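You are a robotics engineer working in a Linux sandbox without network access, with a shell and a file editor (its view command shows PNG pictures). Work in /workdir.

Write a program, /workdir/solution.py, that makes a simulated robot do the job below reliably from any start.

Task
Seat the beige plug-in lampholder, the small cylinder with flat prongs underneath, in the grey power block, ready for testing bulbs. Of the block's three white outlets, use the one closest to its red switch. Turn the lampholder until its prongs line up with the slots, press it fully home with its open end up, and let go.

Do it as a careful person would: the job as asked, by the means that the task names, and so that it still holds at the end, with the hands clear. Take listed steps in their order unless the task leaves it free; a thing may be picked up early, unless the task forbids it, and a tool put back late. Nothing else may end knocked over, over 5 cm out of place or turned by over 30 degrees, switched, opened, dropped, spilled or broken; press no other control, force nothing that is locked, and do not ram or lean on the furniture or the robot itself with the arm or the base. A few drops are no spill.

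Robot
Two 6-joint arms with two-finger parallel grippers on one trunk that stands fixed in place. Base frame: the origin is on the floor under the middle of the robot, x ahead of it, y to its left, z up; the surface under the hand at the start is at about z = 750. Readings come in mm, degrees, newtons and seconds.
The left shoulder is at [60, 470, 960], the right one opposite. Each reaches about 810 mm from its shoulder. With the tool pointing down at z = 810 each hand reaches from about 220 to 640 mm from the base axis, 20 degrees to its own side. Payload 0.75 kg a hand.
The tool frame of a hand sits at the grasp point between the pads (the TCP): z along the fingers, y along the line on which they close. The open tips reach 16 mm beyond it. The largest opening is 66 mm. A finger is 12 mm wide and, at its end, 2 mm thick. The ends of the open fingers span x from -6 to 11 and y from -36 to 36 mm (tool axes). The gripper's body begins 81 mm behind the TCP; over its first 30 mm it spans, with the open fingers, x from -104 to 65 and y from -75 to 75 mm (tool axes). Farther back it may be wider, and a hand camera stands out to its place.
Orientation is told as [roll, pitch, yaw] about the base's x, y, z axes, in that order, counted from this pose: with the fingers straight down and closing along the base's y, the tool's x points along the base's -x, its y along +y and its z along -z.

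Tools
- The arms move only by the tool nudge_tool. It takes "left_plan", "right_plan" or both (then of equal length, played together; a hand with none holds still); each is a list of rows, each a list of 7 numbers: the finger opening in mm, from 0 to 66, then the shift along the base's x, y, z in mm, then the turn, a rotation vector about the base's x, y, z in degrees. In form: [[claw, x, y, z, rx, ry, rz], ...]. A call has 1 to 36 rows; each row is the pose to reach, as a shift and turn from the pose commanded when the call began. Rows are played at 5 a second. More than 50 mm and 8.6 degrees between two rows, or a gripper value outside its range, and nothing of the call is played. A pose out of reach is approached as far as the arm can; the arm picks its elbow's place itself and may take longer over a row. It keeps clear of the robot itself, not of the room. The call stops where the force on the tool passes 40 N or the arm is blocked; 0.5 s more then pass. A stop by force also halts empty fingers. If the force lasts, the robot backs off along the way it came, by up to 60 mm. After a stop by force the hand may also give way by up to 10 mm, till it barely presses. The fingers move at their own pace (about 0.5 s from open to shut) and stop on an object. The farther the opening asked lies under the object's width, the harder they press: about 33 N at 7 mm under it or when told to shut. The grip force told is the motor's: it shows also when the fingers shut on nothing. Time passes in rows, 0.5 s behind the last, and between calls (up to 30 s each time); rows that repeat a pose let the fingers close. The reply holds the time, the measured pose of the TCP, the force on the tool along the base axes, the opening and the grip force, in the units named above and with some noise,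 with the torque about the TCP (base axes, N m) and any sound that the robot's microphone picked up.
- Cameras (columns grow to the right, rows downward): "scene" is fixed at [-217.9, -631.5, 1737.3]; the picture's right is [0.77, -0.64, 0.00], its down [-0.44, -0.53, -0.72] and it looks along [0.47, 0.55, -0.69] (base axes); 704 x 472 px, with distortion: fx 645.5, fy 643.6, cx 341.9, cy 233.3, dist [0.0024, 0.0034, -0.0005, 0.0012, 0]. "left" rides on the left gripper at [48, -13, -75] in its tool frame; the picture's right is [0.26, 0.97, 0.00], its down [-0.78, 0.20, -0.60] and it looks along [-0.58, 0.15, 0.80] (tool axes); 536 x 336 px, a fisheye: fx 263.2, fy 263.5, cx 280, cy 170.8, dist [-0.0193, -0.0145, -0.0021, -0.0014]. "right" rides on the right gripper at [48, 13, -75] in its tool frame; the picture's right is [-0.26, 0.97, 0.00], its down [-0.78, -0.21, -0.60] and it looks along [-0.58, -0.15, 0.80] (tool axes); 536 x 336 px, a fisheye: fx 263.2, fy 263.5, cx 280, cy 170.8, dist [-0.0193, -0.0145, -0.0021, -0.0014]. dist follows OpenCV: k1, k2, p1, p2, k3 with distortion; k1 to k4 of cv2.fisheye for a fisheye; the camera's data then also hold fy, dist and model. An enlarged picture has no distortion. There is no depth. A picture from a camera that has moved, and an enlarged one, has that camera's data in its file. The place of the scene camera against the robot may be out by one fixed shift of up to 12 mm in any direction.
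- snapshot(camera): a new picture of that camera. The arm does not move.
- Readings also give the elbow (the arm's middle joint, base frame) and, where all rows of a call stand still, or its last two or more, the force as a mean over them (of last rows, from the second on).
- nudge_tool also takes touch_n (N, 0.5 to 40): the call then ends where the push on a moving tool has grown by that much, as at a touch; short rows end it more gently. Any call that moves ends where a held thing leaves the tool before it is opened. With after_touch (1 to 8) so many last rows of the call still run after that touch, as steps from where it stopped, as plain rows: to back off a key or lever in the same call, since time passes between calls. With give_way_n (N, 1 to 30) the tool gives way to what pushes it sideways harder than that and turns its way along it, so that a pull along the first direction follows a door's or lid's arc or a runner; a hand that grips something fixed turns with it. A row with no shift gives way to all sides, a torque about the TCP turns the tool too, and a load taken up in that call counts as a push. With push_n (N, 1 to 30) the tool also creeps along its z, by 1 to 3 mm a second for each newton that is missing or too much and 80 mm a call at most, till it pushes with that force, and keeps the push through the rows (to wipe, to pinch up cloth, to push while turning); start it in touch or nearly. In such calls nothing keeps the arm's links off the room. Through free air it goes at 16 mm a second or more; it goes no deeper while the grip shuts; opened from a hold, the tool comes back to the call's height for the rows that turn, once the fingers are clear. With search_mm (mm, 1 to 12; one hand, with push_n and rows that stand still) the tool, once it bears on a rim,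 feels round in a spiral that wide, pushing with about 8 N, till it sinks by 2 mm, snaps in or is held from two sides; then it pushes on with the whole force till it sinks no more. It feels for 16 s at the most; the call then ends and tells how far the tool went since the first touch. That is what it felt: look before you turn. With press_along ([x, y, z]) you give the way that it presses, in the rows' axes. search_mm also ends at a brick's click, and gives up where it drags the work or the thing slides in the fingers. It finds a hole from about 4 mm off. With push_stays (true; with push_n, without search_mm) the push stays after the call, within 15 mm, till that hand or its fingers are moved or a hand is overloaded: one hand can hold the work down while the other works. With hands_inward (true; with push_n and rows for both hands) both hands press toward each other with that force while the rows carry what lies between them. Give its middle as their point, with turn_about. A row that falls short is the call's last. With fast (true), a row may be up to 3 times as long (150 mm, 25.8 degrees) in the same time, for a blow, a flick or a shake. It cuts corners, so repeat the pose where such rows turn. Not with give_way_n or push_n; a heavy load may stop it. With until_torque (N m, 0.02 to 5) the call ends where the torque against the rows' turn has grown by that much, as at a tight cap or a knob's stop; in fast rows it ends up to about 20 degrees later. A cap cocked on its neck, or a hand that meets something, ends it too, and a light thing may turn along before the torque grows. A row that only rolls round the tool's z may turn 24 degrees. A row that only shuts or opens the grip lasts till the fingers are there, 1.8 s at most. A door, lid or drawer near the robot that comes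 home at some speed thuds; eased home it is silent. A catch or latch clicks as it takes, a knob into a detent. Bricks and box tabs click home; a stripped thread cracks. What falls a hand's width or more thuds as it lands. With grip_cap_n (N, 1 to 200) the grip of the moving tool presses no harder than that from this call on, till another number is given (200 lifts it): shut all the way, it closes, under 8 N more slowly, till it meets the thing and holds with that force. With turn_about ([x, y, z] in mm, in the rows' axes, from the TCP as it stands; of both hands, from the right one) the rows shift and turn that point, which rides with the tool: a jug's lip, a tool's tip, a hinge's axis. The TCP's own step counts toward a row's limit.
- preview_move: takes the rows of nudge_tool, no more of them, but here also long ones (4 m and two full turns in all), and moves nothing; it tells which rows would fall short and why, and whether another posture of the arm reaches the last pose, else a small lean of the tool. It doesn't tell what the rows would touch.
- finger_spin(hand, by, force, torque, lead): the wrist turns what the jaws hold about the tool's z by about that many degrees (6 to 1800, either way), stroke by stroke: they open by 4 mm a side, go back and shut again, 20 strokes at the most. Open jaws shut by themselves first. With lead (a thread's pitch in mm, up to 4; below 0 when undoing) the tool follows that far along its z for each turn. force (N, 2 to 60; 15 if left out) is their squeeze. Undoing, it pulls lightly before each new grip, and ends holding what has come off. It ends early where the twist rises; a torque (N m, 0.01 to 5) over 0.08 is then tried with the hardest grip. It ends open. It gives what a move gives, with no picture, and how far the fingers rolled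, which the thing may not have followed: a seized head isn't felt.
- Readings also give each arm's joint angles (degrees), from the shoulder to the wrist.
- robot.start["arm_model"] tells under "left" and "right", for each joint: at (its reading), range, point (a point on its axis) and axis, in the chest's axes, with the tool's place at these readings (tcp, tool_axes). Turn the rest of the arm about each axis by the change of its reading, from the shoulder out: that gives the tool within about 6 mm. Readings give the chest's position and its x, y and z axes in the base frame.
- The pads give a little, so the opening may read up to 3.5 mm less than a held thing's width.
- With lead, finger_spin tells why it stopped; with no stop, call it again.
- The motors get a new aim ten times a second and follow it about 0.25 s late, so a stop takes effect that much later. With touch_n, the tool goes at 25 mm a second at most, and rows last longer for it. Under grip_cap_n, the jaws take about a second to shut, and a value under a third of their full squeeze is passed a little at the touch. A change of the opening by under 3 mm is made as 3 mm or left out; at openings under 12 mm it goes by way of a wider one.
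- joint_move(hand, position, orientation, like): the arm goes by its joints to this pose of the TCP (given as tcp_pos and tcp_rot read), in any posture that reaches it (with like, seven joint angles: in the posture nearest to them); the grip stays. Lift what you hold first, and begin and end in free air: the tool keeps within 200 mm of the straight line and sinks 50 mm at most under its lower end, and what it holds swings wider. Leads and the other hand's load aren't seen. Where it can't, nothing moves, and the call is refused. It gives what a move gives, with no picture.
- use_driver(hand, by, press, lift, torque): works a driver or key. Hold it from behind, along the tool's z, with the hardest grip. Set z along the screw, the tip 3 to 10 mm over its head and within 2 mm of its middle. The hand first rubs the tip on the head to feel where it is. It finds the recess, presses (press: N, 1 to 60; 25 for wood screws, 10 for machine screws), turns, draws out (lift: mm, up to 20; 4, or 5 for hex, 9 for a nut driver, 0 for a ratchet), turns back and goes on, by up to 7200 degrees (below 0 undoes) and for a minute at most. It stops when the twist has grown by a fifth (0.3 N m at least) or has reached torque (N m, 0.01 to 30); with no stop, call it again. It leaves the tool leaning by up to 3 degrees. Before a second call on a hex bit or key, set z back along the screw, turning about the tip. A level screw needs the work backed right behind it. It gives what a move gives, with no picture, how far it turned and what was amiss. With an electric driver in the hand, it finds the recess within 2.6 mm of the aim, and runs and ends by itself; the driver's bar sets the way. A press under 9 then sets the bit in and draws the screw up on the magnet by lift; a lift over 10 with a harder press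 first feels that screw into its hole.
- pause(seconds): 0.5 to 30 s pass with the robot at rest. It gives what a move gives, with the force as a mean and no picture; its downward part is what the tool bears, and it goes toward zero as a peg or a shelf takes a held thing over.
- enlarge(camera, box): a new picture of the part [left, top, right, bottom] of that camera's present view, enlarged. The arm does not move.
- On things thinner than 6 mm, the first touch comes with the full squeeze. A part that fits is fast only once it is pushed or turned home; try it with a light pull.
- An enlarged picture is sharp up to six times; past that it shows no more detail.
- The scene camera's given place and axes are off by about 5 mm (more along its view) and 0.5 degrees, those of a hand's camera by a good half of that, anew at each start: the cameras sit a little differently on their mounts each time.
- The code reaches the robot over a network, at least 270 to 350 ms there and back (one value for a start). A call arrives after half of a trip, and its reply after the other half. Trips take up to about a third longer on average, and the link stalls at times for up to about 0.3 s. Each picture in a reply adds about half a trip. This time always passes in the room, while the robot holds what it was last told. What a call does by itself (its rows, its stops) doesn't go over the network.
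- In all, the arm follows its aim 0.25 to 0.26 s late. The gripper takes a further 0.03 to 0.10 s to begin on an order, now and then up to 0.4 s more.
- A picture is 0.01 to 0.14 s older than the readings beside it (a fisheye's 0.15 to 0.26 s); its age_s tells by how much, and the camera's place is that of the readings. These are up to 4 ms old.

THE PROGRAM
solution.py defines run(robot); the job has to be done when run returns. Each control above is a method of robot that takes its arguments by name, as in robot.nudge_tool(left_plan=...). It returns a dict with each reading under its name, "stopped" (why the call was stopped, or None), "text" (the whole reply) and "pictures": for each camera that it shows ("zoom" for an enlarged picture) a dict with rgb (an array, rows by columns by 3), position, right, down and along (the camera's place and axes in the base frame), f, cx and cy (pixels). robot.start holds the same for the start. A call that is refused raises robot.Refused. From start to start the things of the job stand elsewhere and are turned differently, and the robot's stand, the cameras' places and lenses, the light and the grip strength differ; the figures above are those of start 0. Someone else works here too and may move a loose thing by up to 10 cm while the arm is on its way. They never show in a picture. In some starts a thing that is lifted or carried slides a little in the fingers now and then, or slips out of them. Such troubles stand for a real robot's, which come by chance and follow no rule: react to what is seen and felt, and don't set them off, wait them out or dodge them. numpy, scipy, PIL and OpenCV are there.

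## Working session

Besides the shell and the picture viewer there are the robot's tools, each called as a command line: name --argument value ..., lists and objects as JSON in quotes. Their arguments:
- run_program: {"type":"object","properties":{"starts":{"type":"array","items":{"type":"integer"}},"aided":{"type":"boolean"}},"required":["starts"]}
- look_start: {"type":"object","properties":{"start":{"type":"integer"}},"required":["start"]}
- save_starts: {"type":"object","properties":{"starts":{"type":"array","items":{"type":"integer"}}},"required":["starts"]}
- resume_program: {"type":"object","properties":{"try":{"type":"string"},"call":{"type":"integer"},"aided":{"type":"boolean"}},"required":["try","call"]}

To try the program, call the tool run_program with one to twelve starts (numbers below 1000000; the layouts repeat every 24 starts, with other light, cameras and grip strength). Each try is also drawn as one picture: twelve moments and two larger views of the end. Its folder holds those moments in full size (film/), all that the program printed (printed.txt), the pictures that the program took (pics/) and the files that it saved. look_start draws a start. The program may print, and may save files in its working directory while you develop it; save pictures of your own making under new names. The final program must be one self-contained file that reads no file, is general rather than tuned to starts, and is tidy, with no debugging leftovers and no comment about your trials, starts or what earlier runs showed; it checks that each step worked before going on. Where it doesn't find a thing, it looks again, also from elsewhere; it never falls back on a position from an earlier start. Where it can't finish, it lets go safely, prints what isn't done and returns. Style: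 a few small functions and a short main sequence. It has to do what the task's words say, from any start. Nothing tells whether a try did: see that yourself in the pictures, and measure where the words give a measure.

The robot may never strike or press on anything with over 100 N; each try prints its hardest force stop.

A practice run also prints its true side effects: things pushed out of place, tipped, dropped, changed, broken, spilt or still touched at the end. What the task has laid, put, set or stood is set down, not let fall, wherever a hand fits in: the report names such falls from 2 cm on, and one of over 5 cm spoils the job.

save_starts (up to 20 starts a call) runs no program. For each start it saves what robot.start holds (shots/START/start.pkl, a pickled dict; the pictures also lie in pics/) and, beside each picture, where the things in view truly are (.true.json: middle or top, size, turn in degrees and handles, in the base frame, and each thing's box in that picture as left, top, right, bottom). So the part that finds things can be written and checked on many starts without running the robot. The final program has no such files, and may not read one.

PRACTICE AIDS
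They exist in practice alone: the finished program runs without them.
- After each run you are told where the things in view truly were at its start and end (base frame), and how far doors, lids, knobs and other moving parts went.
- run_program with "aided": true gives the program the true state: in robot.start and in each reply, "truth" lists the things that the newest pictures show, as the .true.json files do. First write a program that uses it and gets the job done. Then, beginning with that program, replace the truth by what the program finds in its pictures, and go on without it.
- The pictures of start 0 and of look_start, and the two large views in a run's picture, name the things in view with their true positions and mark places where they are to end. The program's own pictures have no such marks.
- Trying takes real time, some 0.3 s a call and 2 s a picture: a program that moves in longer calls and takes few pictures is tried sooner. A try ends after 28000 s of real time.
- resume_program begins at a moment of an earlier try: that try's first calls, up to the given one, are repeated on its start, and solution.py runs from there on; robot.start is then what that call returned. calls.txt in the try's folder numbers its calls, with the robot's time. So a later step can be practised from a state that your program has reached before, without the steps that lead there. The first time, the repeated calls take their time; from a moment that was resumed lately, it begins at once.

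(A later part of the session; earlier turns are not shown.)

View /workdir/m0.png

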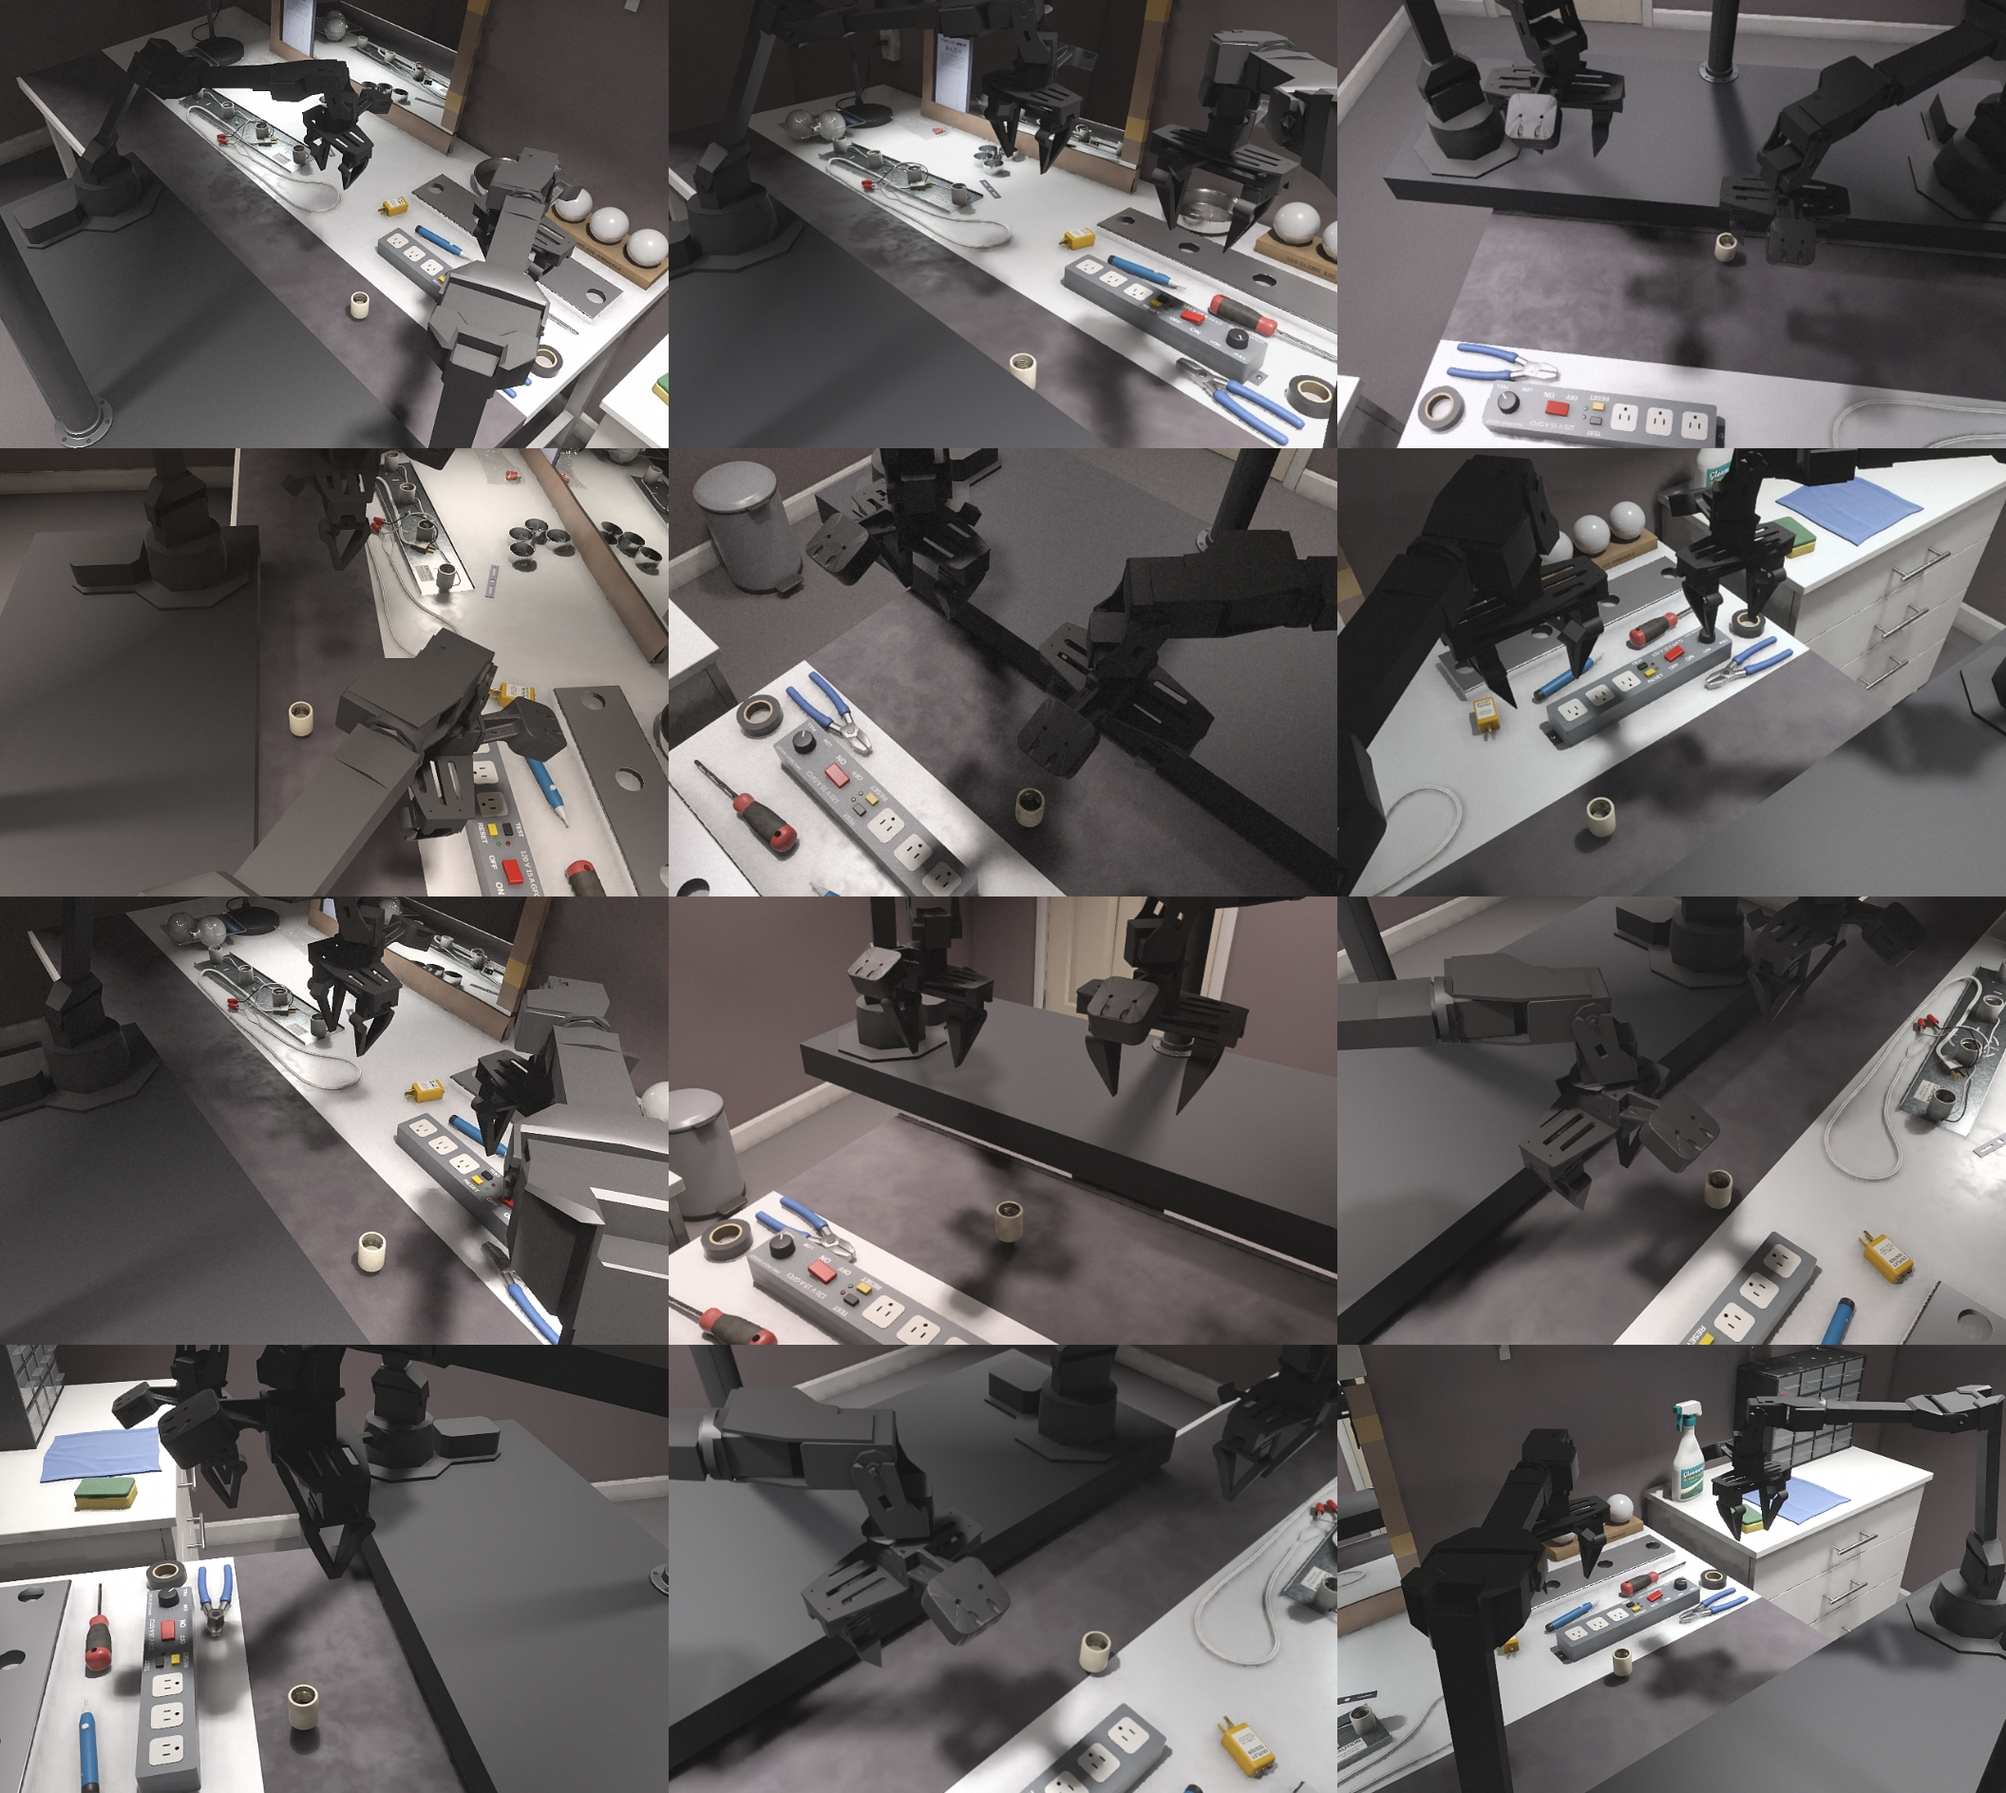

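View /workdir/m1.png

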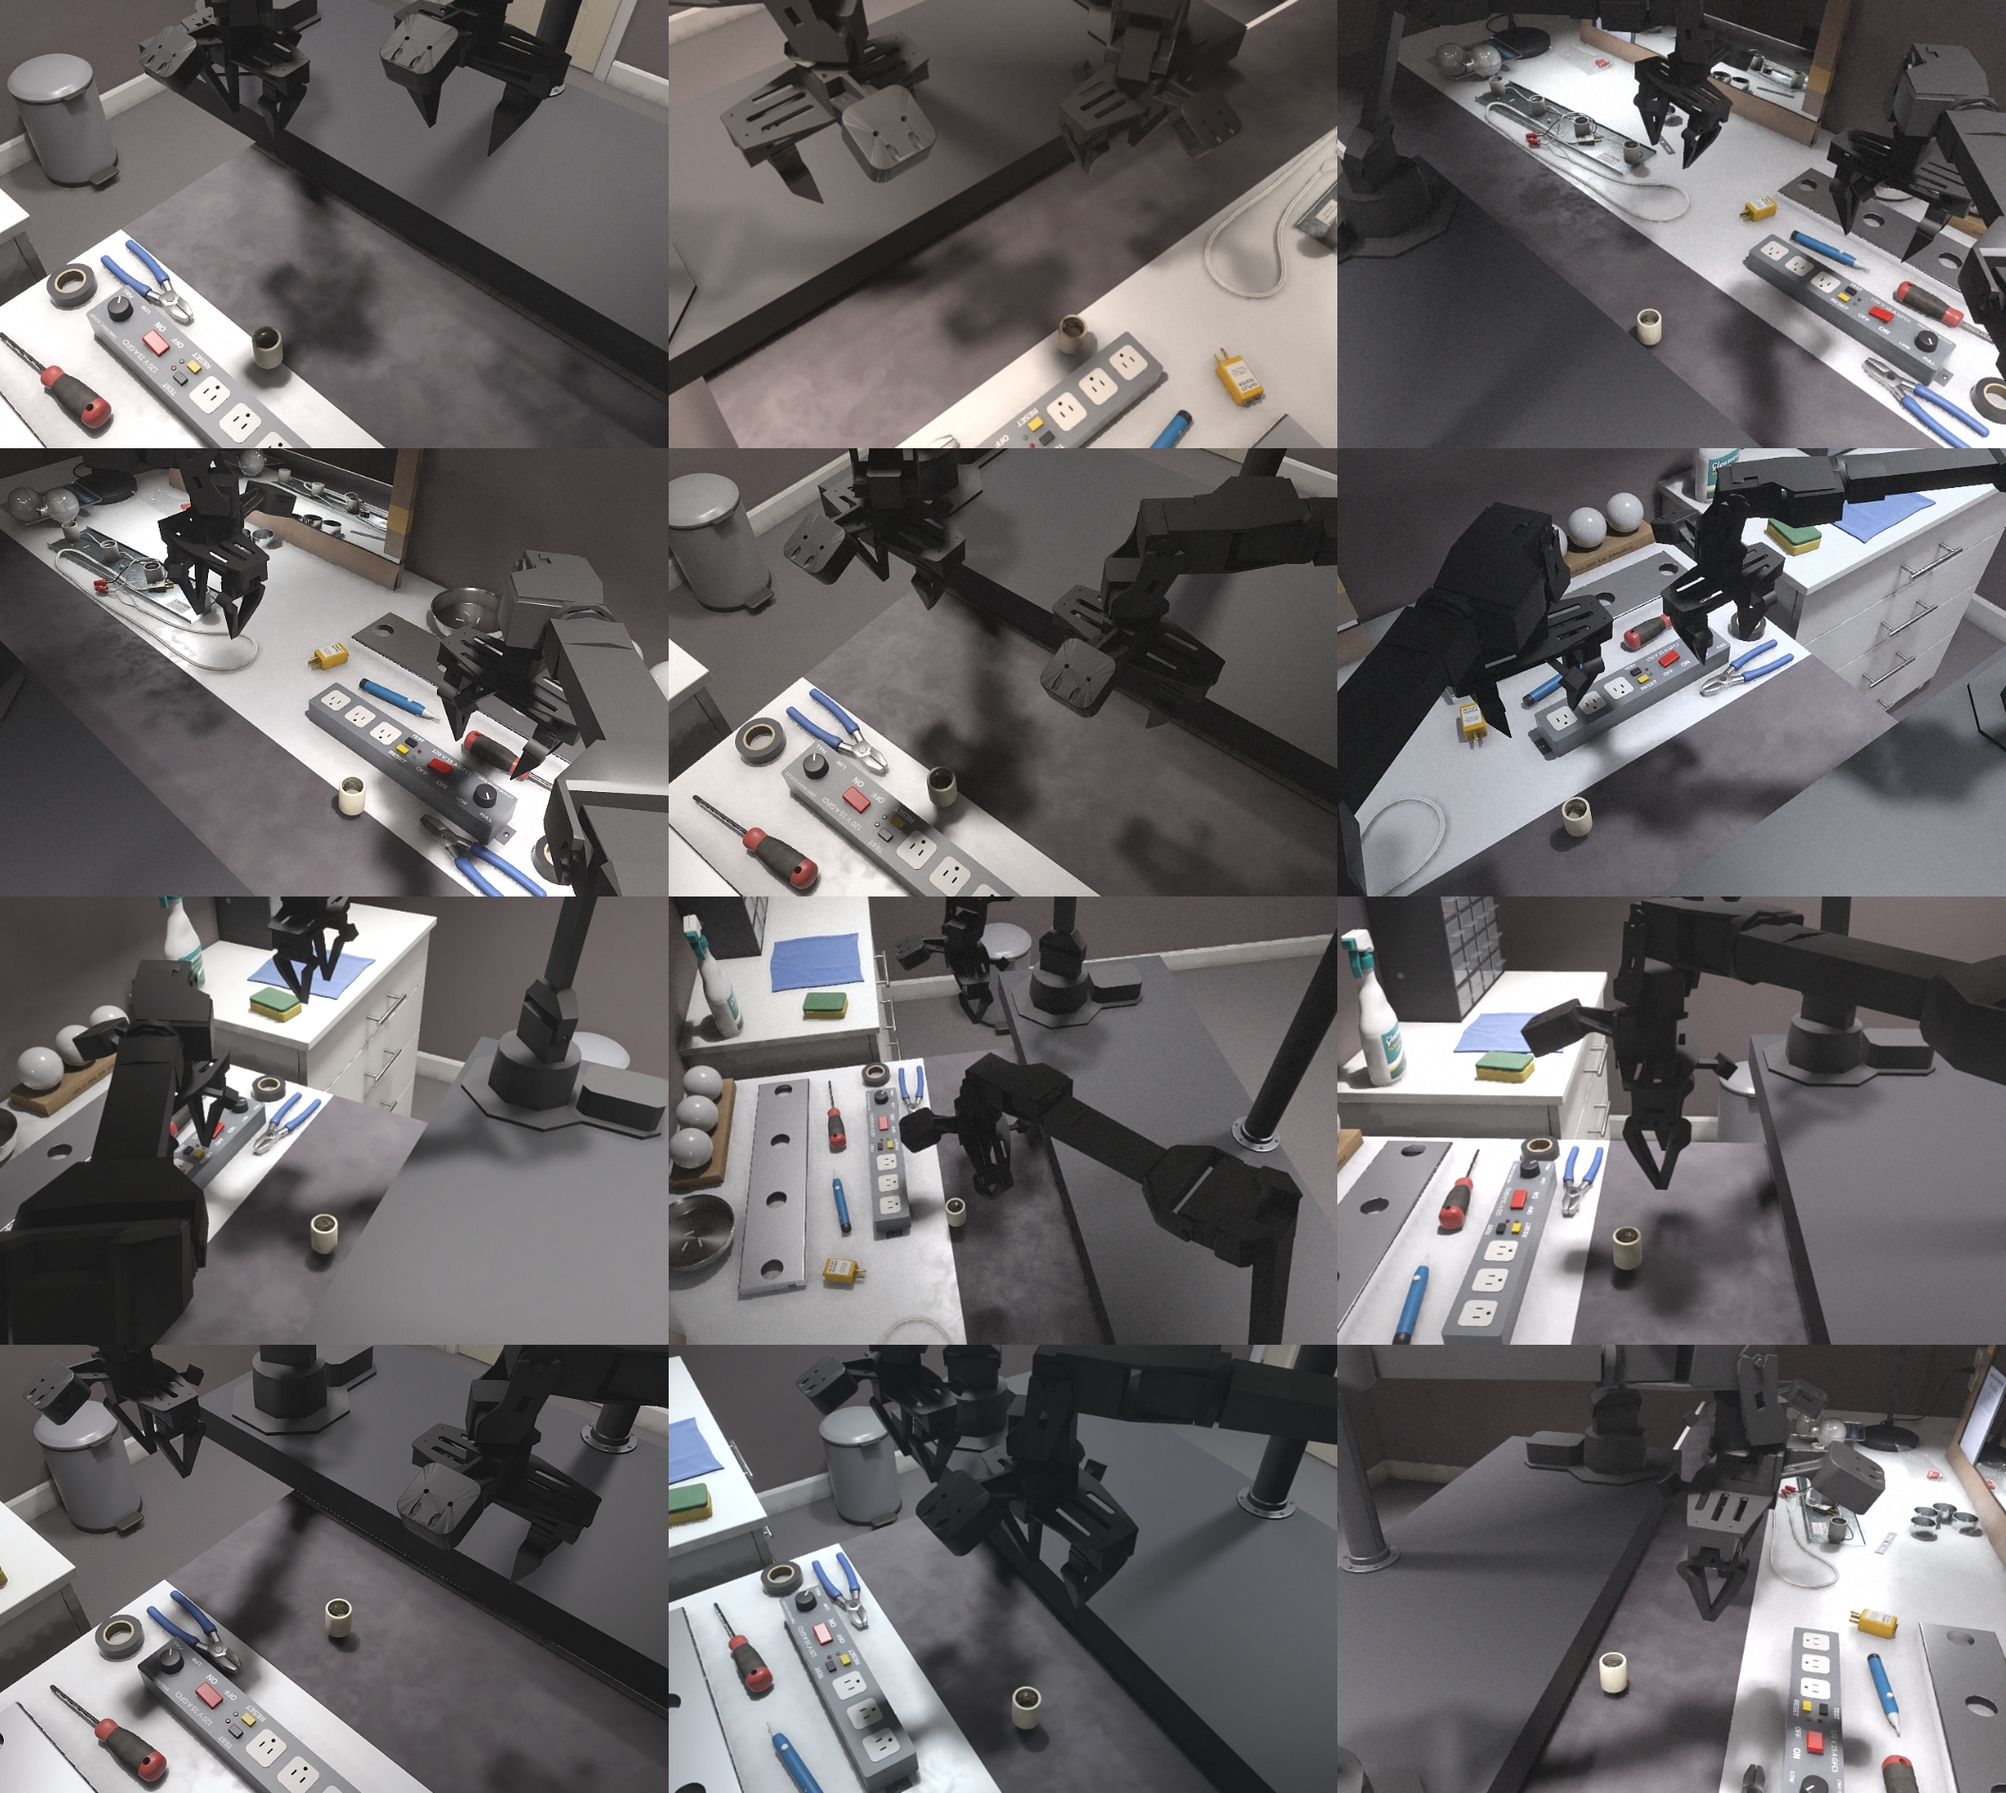

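```bash
cd /workdir; python3 -c "
from PIL import Image
W=Image.new('RGB',(536*3,336*4))
for k,i in enumerate([3,4,6,8,12,16]):
  for j,c in enumerate(['left','right']):
    n=2*k+j
    W.paste(Image.open(f'shots/{i}/pics/000_{c}.png'),(536*(n%3),336*(n//3)))
W.save('m2.png')
"
```

```text
(no output)
```

View /workdir/m2.png

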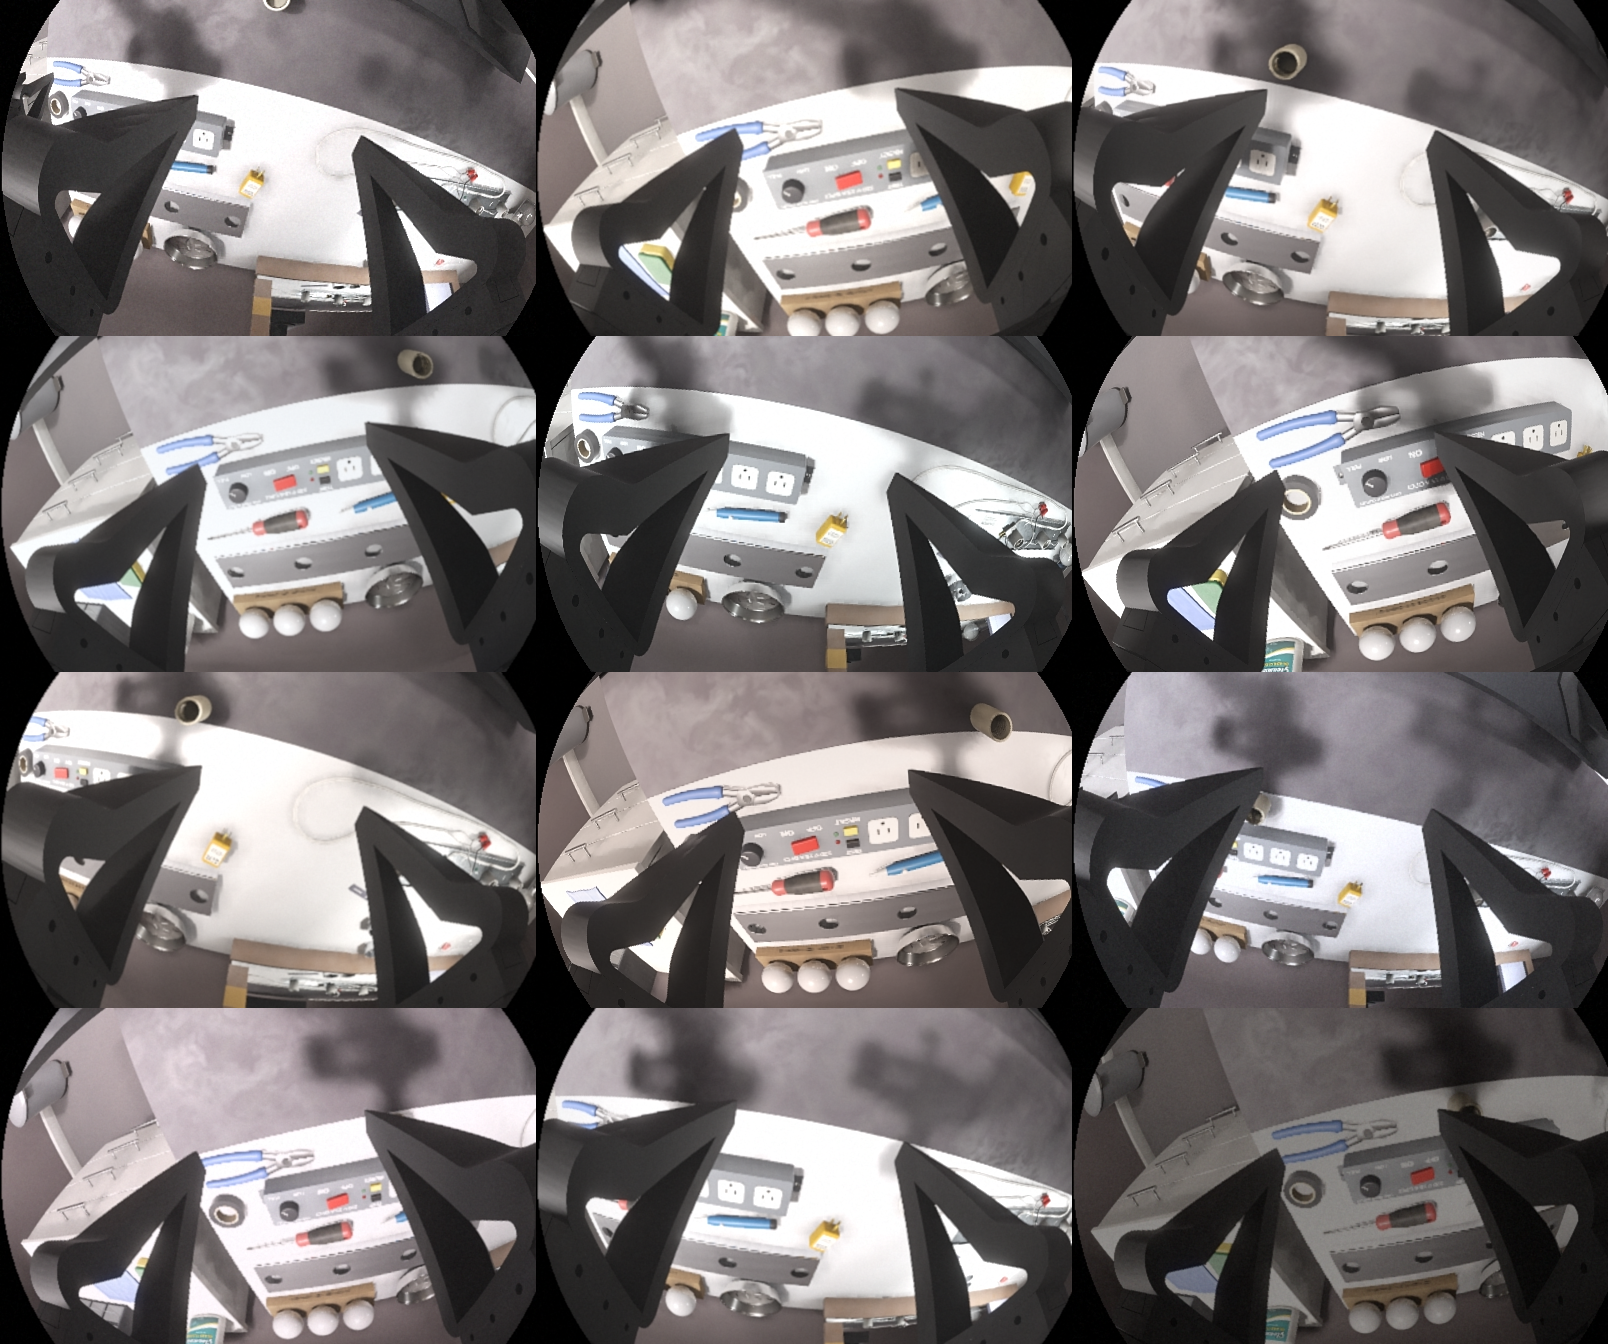

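```bash
cd /workdir; cat > tl2.py <<'E'
import json,pickle,glob
import numpy as np
for i in range(40):
    th={}
    for c in ['scene','right','left']:
        for t in json.load(open(f'shots/{i}/pics/000_{c}.true.json'))['things']:
            th.setdefault(t['name'],t)
    s=pickle.load(open(f'shots/{i}/start.pkl','rb'))
    l=np.array(th['plug-in lampholder']['centre']); o=np.array(th['right bench outlet']['centre'])
    L=np.array(s['arm_model']['left']['point'][1]);R=np.array(s['arm_model']['right']['point'][1])
    d=lambda a,b:round(float(np.hypot(*(a-b)[:2])))
    P=np.array(s['arm_model']['left']['point'])
    print(i,L,R,'lamp L/R',d(l,L),d(l,R),'outlet L/R',d(o,L),d(o,R), np.round(np.linalg.norm(P[3]-P[1])),np.round(np.linalg.norm(P[5]-P[3])), s['left']['f'],s['right']['f'],s['left']['rgb'].shape,s['scene']['f'],s['scene']['rgb'].shape,s['scene']['position'])
E
python3 tl2.py
```

```text
Traceback (most recent call last):
  File "/workdir/tl2.py", line 13, in <module>
    print(i,L,R,'lamp L/R',d(l,L),d(l,R),'outlet L/R',d(o,L),d(o,R), np.round(np.linalg.norm(P[3]-P[1])),np.round(np.linalg.norm(P[5]-P[3])), s['left']['f'],s['right']['f'],s['left']['rgb'].shape,s['scene']['f'],s['scene']['rgb'].shape,s['scene']['position'])
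                                                                                                                                              ~^^^^^^^^
KeyError: 'left'
```

```bash
cd /workdir; sed -i "s/s\['left'\]/s['pictures']['left']/g; s/s\['right'\]/s['pictures']['right']/g; s/s\['scene'\]/s['pictures']['scene']/g" tl2.py; python3 tl2.py
```

```text
0 [ 60. 470.   0.] [  60. -470.    0.] lamp L/R 598 470 outlet L/R 710 571 306.0 300.0 263.2 263.2 (336, 536, 3) 645.5 (472, 704, 3) [-217.9 -631.5 1737.3]
1 [ 60. 470.   0.] [  60. -470.    0.] lamp L/R 547 449 outlet L/R 671 605 306.0 300.0 263.2 263.2 (336, 536, 3) 645.5 (472, 704, 3) [-210.4 -493.2 1359.1]
2 [ 60. 470.   0.] [  60. -470.    0.] lamp L/R 465 534 outlet L/R 741 609 306.0 300.0 263.2 263.2 (336, 536, 3) 534.2 (472, 704, 3) [ 741.2  -28.5 1543.7]
3 [ 60. 470.   0.] [  60. -470.    0.] lamp L/R 353 662 outlet L/R 633 641 306.0 300.0 263.2 263.2 (336, 536, 3) 645.5 (472, 704, 3) [ 234.5 -404.4 1525.7]
4 [ 60. 470.   0.] [  60. -470.    0.] lamp L/R 495 609 outlet L/R 671 605 306.0 300.0 263.2 263.2 (336, 536, 3) 645.5 (472, 704, 3) [ 622.5  278.  1509.3]
5 [ 60. 470.   0.] [  60. -470.    0.] lamp L/R 427 643 outlet L/R 671 605 306.0 300.0 263.2 263.2 (336, 536, 3) 645.5 (472, 704, 3) [ -91.3  320.6 1494.4]
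6 [ 60. 470.   0.] [  60. -470.    0.] lamp L/R 569 464 outlet L/R 633 641 306.0 300.0 263.2 263.2 (336, 536, 3) 645.5 (472, 704, 3) [ -48.4 -463.4 1438.3]
7 [ 60. 470.   0.] [  60. -470.    0.] lamp L/R 558 531 outlet L/R 704 641 306.0 300.0 263.2 263.2 (336, 536, 3) 645.5 (472, 704, 3) [ 848.   317.7 1317.9]
8 [ 60. 470.   0.] [  60. -470.    0.] lamp L/R 485 642 outlet L/R 671 605 306.0 300.0 263.2 263.2 (336, 536, 3) 645.5 (472, 704, 3) [ 611.3 -337.4 1447.7]
9 [ 60. 470.   0.] [  60. -470.    0.] lamp L/R 483 606 outlet L/R 633 641 306.0 300.0 263.2 263.2 (336, 536, 3) 645.5 (472, 704, 3) [ 405.4  558.8 1341.1]
10 [ 60. 470.   0.] [  60. -470.    0.] lamp L/R 444 715 outlet L/R 633 641 306.0 300.0 263.2 263.2 (336, 536, 3) 645.5 (472, 704, 3) [ 672.9 -260.7 1421.1]
11 [ 60. 470.   0.] [  60. -470.    0.] lamp L/R 527 656 outlet L/R 668 675 306.0 300.0 263.2 263.2 (336, 536, 3) 645.5 (472, 704, 3) [-314.8  568.7 1539.2]
12 [ 60. 470.   0.] [  60. -470.    0.] lamp L/R 606 618 outlet L/R 668 675 306.0 300.0 263.2 263.2 (336, 536, 3) 645.5 (472, 704, 3) [ 716.9  315.4 1432.7]
13 [ 60. 470.   0.] [  60. -470.    0.] lamp L/R 610 573 outlet L/R 710 571 306.0 300.0 263.2 263.2 (336, 536, 3) 645.5 (472, 704, 3) [ 634.9 -320.8 1488. ]
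14 [ 60. 470.   0.] [  60. -470.    0.] lamp L/R 470 532 outlet L/R 710 571 306.0 300.0 263.2 263.2 (336, 536, 3) 645.5 (472, 704, 3) [-147.8 -390.  1486.7]
15 [ 60. 470.   0.] [  60. -470.    0.] lamp L/R 595 537 outlet L/R 633 641 306.0 300.0 263.2 263.2 (336, 536, 3) 645.5 (472, 704, 3) [ -20.7 -370.3 1441. ]
16 [ 60. 470.   0.] [  60. -470.    0.] lamp L/R 677 562 outlet L/R 704 641 306.0 300.0 263.2 263.2 (336, 536, 3) 645.5 (472, 704, 3) [ 706.3  199.5 1475.1]
17 [ 60. 470.   0.] [  60. -470.    0.] lamp L/R 448 653 outlet L/R 671 605 306.0 300.0 263.2 263.2 (336, 536, 3) 645.5 (472, 704, 3) [ -54.4  275.6 1505.9]
18 [ 60. 470.   0.] [  60. -470.    0.] lamp L/R 581 426 outlet L/R 710 571 306.0 300.0 263.2 263.2 (336, 536, 3) 645.5 (472, 704, 3) [ -19.9  391.  1417. ]
19 [ 60. 470.   0.] [  60. -470.    0.] lamp L/R 533 599 outlet L/R 710 571 306.0 300.0 263.2 263.2 (336, 536, 3) 645.5 (472, 704, 3) [ 421.9  648.4 1737. ]
20 [ 60. 470.   0.] [  60. -470.    0.] lamp L/R 578 565 outlet L/R 668 675 306.0 300.0 263.2 263.2 (336, 536, 3) 645.5 (472, 704, 3) [ 322.8  572.5 1314.2]
21 [ 60. 470.   0.] [  60. -470.    0.] lamp L/R 644 460 outlet L/R 704 641 306.0 300.0 263.2 263.2 (336, 536, 3) 645.5 (472, 704, 3) [ 735.6  217.6 1436.1]
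22 [ 60. 470.   0.] [  60. -470.    0.] lamp L/R 451 624 outlet L/R 671 605 306.0 300.0 263.2 263.2 (336, 536, 3) 645.5 (472, 704, 3) [ 570.7  455.7 1422.1]
23 [ 60. 470.   0.] [  60. -470.    0.] lamp L/R 613 388 outlet L/R 710 571 306.0 300.0 263.2 263.2 (336, 536, 3) 645.5 (472, 704, 3) [ 416.7 -710.  1332.1]
24 [ 60. 470.   0.] [  60. -470.    0.] lamp L/R 598 470 outlet L/R 710 571 306.0 300.0 263.2 263.2 (336, 536, 3) 645.5 (472, 704, 3) [ 721.1  165.3 1451.7]
25 [ 60. 470.   0.] [  60. -470.    0.] lamp L/R 547 449 outlet L/R 671 605 306.0 300.0 263.2 263.2 (336, 536, 3) 645.5 (472, 704, 3) [ 378.8  527.2 1417.2]
26 [ 60. 470.   0.] [  60. -470.    0.] lamp L/R 465 534 outlet L/R 741 609 306.0 300.0 263.2 263.2 (336, 536, 3) 645.5 (472, 704, 3) [ 333.1  630.6 1341. ]
27 [ 60. 470.   0.] [  60. -470.    0.] lamp L/R 353 662 outlet L/R 633 641 306.0 300.0 263.2 263.2 (336, 536, 3) 645.5 (472, 704, 3) [ 445.   563.  1503.5]
28 [ 60. 470.   0.] [  60. -470.    0.] lamp L/R 495 609 outlet L/R 671 605 306.0 300.0 263.2 263.2 (336, 536, 3) 645.5 (472, 704, 3) [ 676.5 -224.7 1487.4]
29 [ 60. 470.   0.] [  60. -470.    0.] lamp L/R 427 643 outlet L/R 671 605 306.0 300.0 263.2 263.2 (336, 536, 3) 645.5 (472, 704, 3) [-457.   525.7 1578.6]
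30 [ 60. 470.   0.] [  60. -470.    0.] lamp L/R 569 464 outlet L/R 633 641 306.0 300.0 263.2 263.2 (336, 536, 3) 645.5 (472, 704, 3) [-144.2 -464.  1374.8]
31 [ 60. 470.   0.] [  60. -470.    0.] lamp L/R 558 531 outlet L/R 704 641 306.0 300.0 263.2 263.2 (336, 536, 3) 645.5 (472, 704, 3) [-226.2  549.3 1637.5]
32 [ 60. 470.   0.] [  60. -470.    0.] lamp L/R 485 642 outlet L/R 671 605 306.0 300.0 263.2 263.2 (336, 536, 3) 645.5 (472, 704, 3) [ -72.5  484.2 1798.1]
33 [ 60. 470.   0.] [  60. -470.    0.] lamp L/R 483 606 outlet L/R 633 641 306.0 300.0 263.2 263.2 (336, 536, 3) 645.5 (472, 704, 3) [  22.9  382.1 1499.5]
34 [ 60. 470.   0.] [  60. -470.    0.] lamp L/R 444 715 outlet L/R 633 641 306.0 300.0 263.2 263.2 (336, 536, 3) 645.5 (472, 704, 3) [ 512.1 -412.8 1353.4]
35 [ 60. 470.   0.] [  60. -470.    0.] lamp L/R 527 656 outlet L/R 668 675 306.0 300.0 263.2 263.2 (336, 536, 3) 645.5 (472, 704, 3) [ 757.5  275.6 1468.3]
36 [ 60. 470.   0.] [  60. -470.    0.] lamp L/R 606 618 outlet L/R 668 675 306.0 300.0 263.2 263.2 (336, 536, 3) 645.5 (472, 704, 3) [ 392.1  584.4 1308.5]
37 [ 60. 470.   0.] [  60. -470.    0.] lamp L/R 610 573 outlet L/R 710 571 306.0 300.0 263.2 263.2 (336, 536, 3) 645.5 (472, 704, 3) [ 350.   432.8 1420.3]
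38 [ 60. 470.   0.] [  60. -470.    0.] lamp L/R 470 532 outlet L/R 710 571 306.0 300.0 263.2 263.2 (336, 536, 3) 645.5 (472, 704, 3) [ 575.7 -517.8 1391.4]
39 [ 60. 470.   0.] [  60. -470.    0.] lamp L/R 595 537 outlet L/R 633 641 306.0 300.0 263.2 263.2 (336, 536, 3) 645.5 (472, 704, 3) [ 682.5  206.8 1470.1]
```

```bash
cd /workdir; mkdir -p dev; cat > dev/base.py <<'E'
import numpy as np, cv2, pickle
from scipy.spatial.transform import Rotation as Rot
R0=np.diag([-1.,1,-1])
def rpy(r): return Rot.from_euler('xyz',r,degrees=True).as_matrix()@R0
def to_rpy(R): return Rot.from_matrix(R@R0).as_euler('xyz',degrees=True)
def lean(az,tilt): return Rot.from_euler('ZY',[az,-tilt],degrees=True).as_matrix()@R0
def project(pic,P):
    P=np.asarray(P,float)-pic['position']
    x,y,z=P@pic['right'],P@pic['down'],P@pic['along']
    fy=pic.get('fy',pic['f'])
    if pic.get('model')=='fisheye':
        r=np.hypot(x,y)+1e-9;t=np.arctan2(r,z);k=pic['dist']
        td=t*(1+k[0]*t**2+k[1]*t**4+k[2]*t**6+k[3]*t**8)
        u,v=x/r*td,y/r*td
    else: u,v=x/z,y/z
    return np.stack([pic['f']*u+pic['cx'],fy*v+pic['cy']],-1)
LOG=[]
class Arm:
    def __init__(s,robot,h):
        s.r=robot;s.h=h;s.last=robot.start
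        s.p=np.array(robot.start[h+'_tcp_pos'],float);s.R=rpy(robot.start[h+'_tcp_rot']);s.w=66
    def go(s,p,R=None,w=None,step=30,hold=0,**kw):
        R=s.R if R is None else R; w=s.w if w is None else w
        d=np.asarray(p,float)-s.p; rv=Rot.from_matrix(R@s.R.T).as_rotvec(degrees=True)
        n=int(max(1,np.ceil(np.linalg.norm(d)/step),np.ceil(np.linalg.norm(rv)/7)))
        rows=[[w,*(d*k/n),*(rv*k/n)] for k in range(1,n+1)]
        rows+= [rows[-1]]*hold
        o=s.r.nudge_tool(**{s.h+'_plan':[[float(x) for x in r] for r in rows]},**kw)
        s.p=np.asarray(p,float);s.R=R;s.w=w;s.last=o
        print(s.h,'cmd',np.round(p,1),np.round(to_rpy(R),1),'got',o[s.h+'_tcp_pos'],o[s.h+'_tcp_rot'],'F',o[s.h+'_contact_force'],'q',o[s.h+'_joint angles'],'w',o[s.h+'_width'],o['stopped'],list(o.get('pictures',{})))
        LOG.append(o)
        return o
def zoom(robot,cam,c,half):
    o=robot.enlarge(camera=cam,box=[int(c[0]-half[0]),int(c[1]-half[1]),int(c[0]+half[0]),int(c[1]+half[1])])
    LOG.append(o)
    return o['pictures']['zoom']
def truth(o,name):
    t=o['truth']
    if isinstance(t,dict):
        t=[x for v in t.values() for x in (v['things'] if isinstance(v,dict) else v)]
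    return [x for x in t if x['name']==name][0]
E
cat > dev/e1.py <<'E'
def run(robot):
    print(type(robot.start['truth']), str(robot.start['truth'])[:300])
    L=np.array([311,-73,778.]);O=np.array([490,-95,790.])
    a=Arm(robot,'right');b=Arm(robot,'left')
    b.go([330,250,1030])
    R=lean(60,55); z=R[:,2]; h=np.array([np.cos(np.radians(60)),np.sin(np.radians(60)),0])
    a.go(L-h*60+[0,0,150],R)
    o=a.go(L-h*60+[0,0,40],R)
    print(o['text'])
    p=o['pictures']['right']
    c=project(p,L); print(c)
    zp=zoom(robot,'right',c,(90,70)); print({k:(v if k!='rgb' else v.shape) for k,v in zp.items()})
    c=project(p,L-[0,0,20]); print(c)
    zp=zoom(robot,'right',c,(45,30)); print({k:(v if k!='rgb' else v.shape) for k,v in zp.items()})
    a.go(L-h*60+[0,0,130],R)
    o=a.go(L+[20,0,100],lean(20,-10))
    p=o['pictures']['right']
    c=project(p,L+[0,0,28]); zp=zoom(robot,'right',c,(60,45))
    o=a.go(O+[0,0,70],lean(20,10))
    p=o['pictures']['right']
    c=project(p,O); zp=zoom(robot,'right',c,(70,50))
    pickle.dump(LOG,open('log.pkl','wb'))
E
cat dev/base.py dev/e1.py > solution.py
```

```text
(no output)
```

run_program --starts '[0]' --aided true

```text
start 0: the program crashed; ended at 7 s after 3 calls; force stops 0; side effects: none; picture: runs/003_start0/film.png
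truly, at the start (base frame, mm): plug-in lampholder middle [311.0, -73.0, 778.0], turned 176.0 degrees; right bench outlet middle [490.0, -95.0, 781.0], turned -90.0 degrees; dimmer knob middle [490.0, -263.0, 797.0], turned to 135.0 degrees (shut -135.0, open 135.0); pliers middle [433.0, -299.0, 758.0], turned 88.0 degrees; power block switch middle [490.0, -192.0, 794.0], turned to -12.0 degrees (shut -12.0, open 12.0); insulating tape middle [500.0, -372.0, 759.0], turned -90.0 degrees; reset button middle [480.0, -134.0, 792.0], slid to -0.0 (shut 0.0, open 3.0); test button middle [500.0, -134.0, 792.0], slid to -0.0 (shut 0.0, open 3.0); cross screwdriver middle [595.0, -275.0, 765.0], turned -84.0 degrees; battery cap middle [575.0, 23.0, 759.0], turned 99.0 degrees; outlet tester middle [578.0, 109.0, 763.0], turned -107.0 degrees; voltage pen middle [585.0, -50.0, 759.0], turned 99.0 degrees; sponge middle [600.0, -570.0, 816.0]; chrome cover plate middle [700.0, -130.0, 760.0], turned -90.0 degrees
truly, at the end (base frame, mm): plug-in lampholder middle [311.0, -73.0, 778.0], turned 176.0 degrees; right bench outlet middle [490.0, -95.0, 781.0], turned -90.0 degrees; reset button middle [480.0, -134.0, 792.0], slid to -0.0 (shut 0.0, open 3.0); power block switch middle [490.0, -192.0, 794.0], turned to -12.0 degrees (shut -12.0, open 12.0); test button middle [500.0, -134.0, 792.0], slid to -0.0 (shut 0.0, open 3.0); dimmer knob middle [490.0, -263.0, 797.0], turned to 135.0 degrees (shut -135.0, open 135.0); pliers middle [433.0, -299.0, 758.0], turned 88.0 degrees; insulating tape middle [500.0, -372.0, 759.0], turned -90.0 degrees; voltage pen middle [585.0, -50.0, 759.0], turned 99.0 degrees; fourth lampholder middle [529.0, 403.0, 767.0], turned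 to 0.0 degrees (shut -2.0, open 2.0); cross screwdriver middle [595.0, -275.0, 765.0], turned -84.0 degrees; battery cap middle [575.0, 23.0, 759.0], turned 99.0 degrees; extension cord middle [442.0, 488.0, 754.0]; outlet tester middle [578.0, 109.0, 763.0], turned -107.0 degrees; neutral cord tail middle [431.0, 535.0, 753.0]; extension cord plug middle [506.0, 512.0, 760.0], turned -121.0 degrees
truly, parts that move: dimmer knob turns from -135 (shut) to 135 (open) degrees: 135 at the start, 135 to 135 on the way, 135 at the end; power block switch turns from -12 (shut) to 12 (open) degrees: -12 at the start, -12 to -12 on the way, -12 at the end; reset button slides from 0 (shut) to 3 (open) mm: -0 at the start, -0 to -0 on the way, -0 at the end; test button slides from 0 (shut) to 3 (open) mm: -0 at the start, -0 to -0 on the way, -0 at the end; fourth lampholder turns from -2 (shut) to 2 (open) degrees: 0 at the start, 0 to 0 on the way, 0 at the end
<class 'list'> [{'name': 'plug-in lampholder', 'centre': [311.0, -73.0, 778.0], 'size': [35.0, 35.0, 57.0], 'yaw': 176.0, 'tilt': 0, 'foot_top_z': [750.0, 807.0]}, {'name': 'right bench outlet', 'centre': [490.0, -95.0, 781.0], 'size': [36.0, 36.0, 18.0], 'yaw': -90.0, 'tilt': 0, 'foot_top_z': [772.0, 790.0]}, {'n
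left cmd [ 330  250 1030] [ 0.7  0.5 -0.1] got [331.3, 248.7, 1031.0] [0.7, 1.1, -0.1] F [12.4, -11.0, 4.9] q [39.1, -0.6, 0.0, 96.4, 0.2, 85.6, 39.0] w 66.0 None []
right cmd [ 281. -125.  928.] [  0. -55.  60.] got [299.0, -150.6, 949.0] [5.4, -47.9, 48.2] F [3.6, -0.3, 5.4] q [51.8, -8.8, 0.0, 136.4, 31.9, 5.2, -29.5] w 66.0 None []
right cmd [ 281. -125.  818.] [  0. -55.  60.] got [298.6, -149.1, 937.4] [5.6, -48.0, 48.6] F [1.4, 0.5, 1.1] q [51.8, -7.0, 0.0, 137.4, 65.4, 3.5, -63.3] w 66.0 None []
time: 6.7
left_tcp_pos: [330.8, 250.2, 1030.6]
left_tcp_rot: [0.7, 1.2, 0.0]
left_contact_force: [9.3, -8.2, 1.8]
left_moment: [0.17, 0.06, 0.01]
left_width: 66.0
left_grip_force: 0.2
left_joint angles: [38.9, -0.8, 0.0, 96.7, 0.2, 85.6, 38.8]
left_elbow: [103.1, 435.0, 1261.0]
right_tcp_pos: [298.6, -149.1, 937.4]
right_tcp_rot: [5.6, -48.0, 48.6]
right_contact_force: [1.4, 0.5, 1.1]
right_moment: [0.0, 0.22, 0.26]
right_width: 66.0
right_grip_force: 0.1
right_joint angles: [51.8, -7.0, 0.0, 137.4, 65.4, 3.5, -63.3]
right_elbow: [74.0, -452.0, 1265.1]
right hand out of reach, approached as far as the arm can: row 1 (row 1: the arm can't take that pose from this posture; short by 15.0 mm and 0.0 degrees)
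right joints allow a turn about the tool's z of: [260.0, -120.0]
chest position: [-0.0, 0.1, 960.0]
chest axes: [[1.0, 0.0, 0.0], [0.0, 1.0, 0.0], [0.0, 0.0, 1.0]]
Traceback (most recent call last):
  File "solution.py", line 51, in run
    p=o['pictures']['right']
      ~~~~~~~~~~~~~^^^^^^^^^
KeyError: 'right'
```

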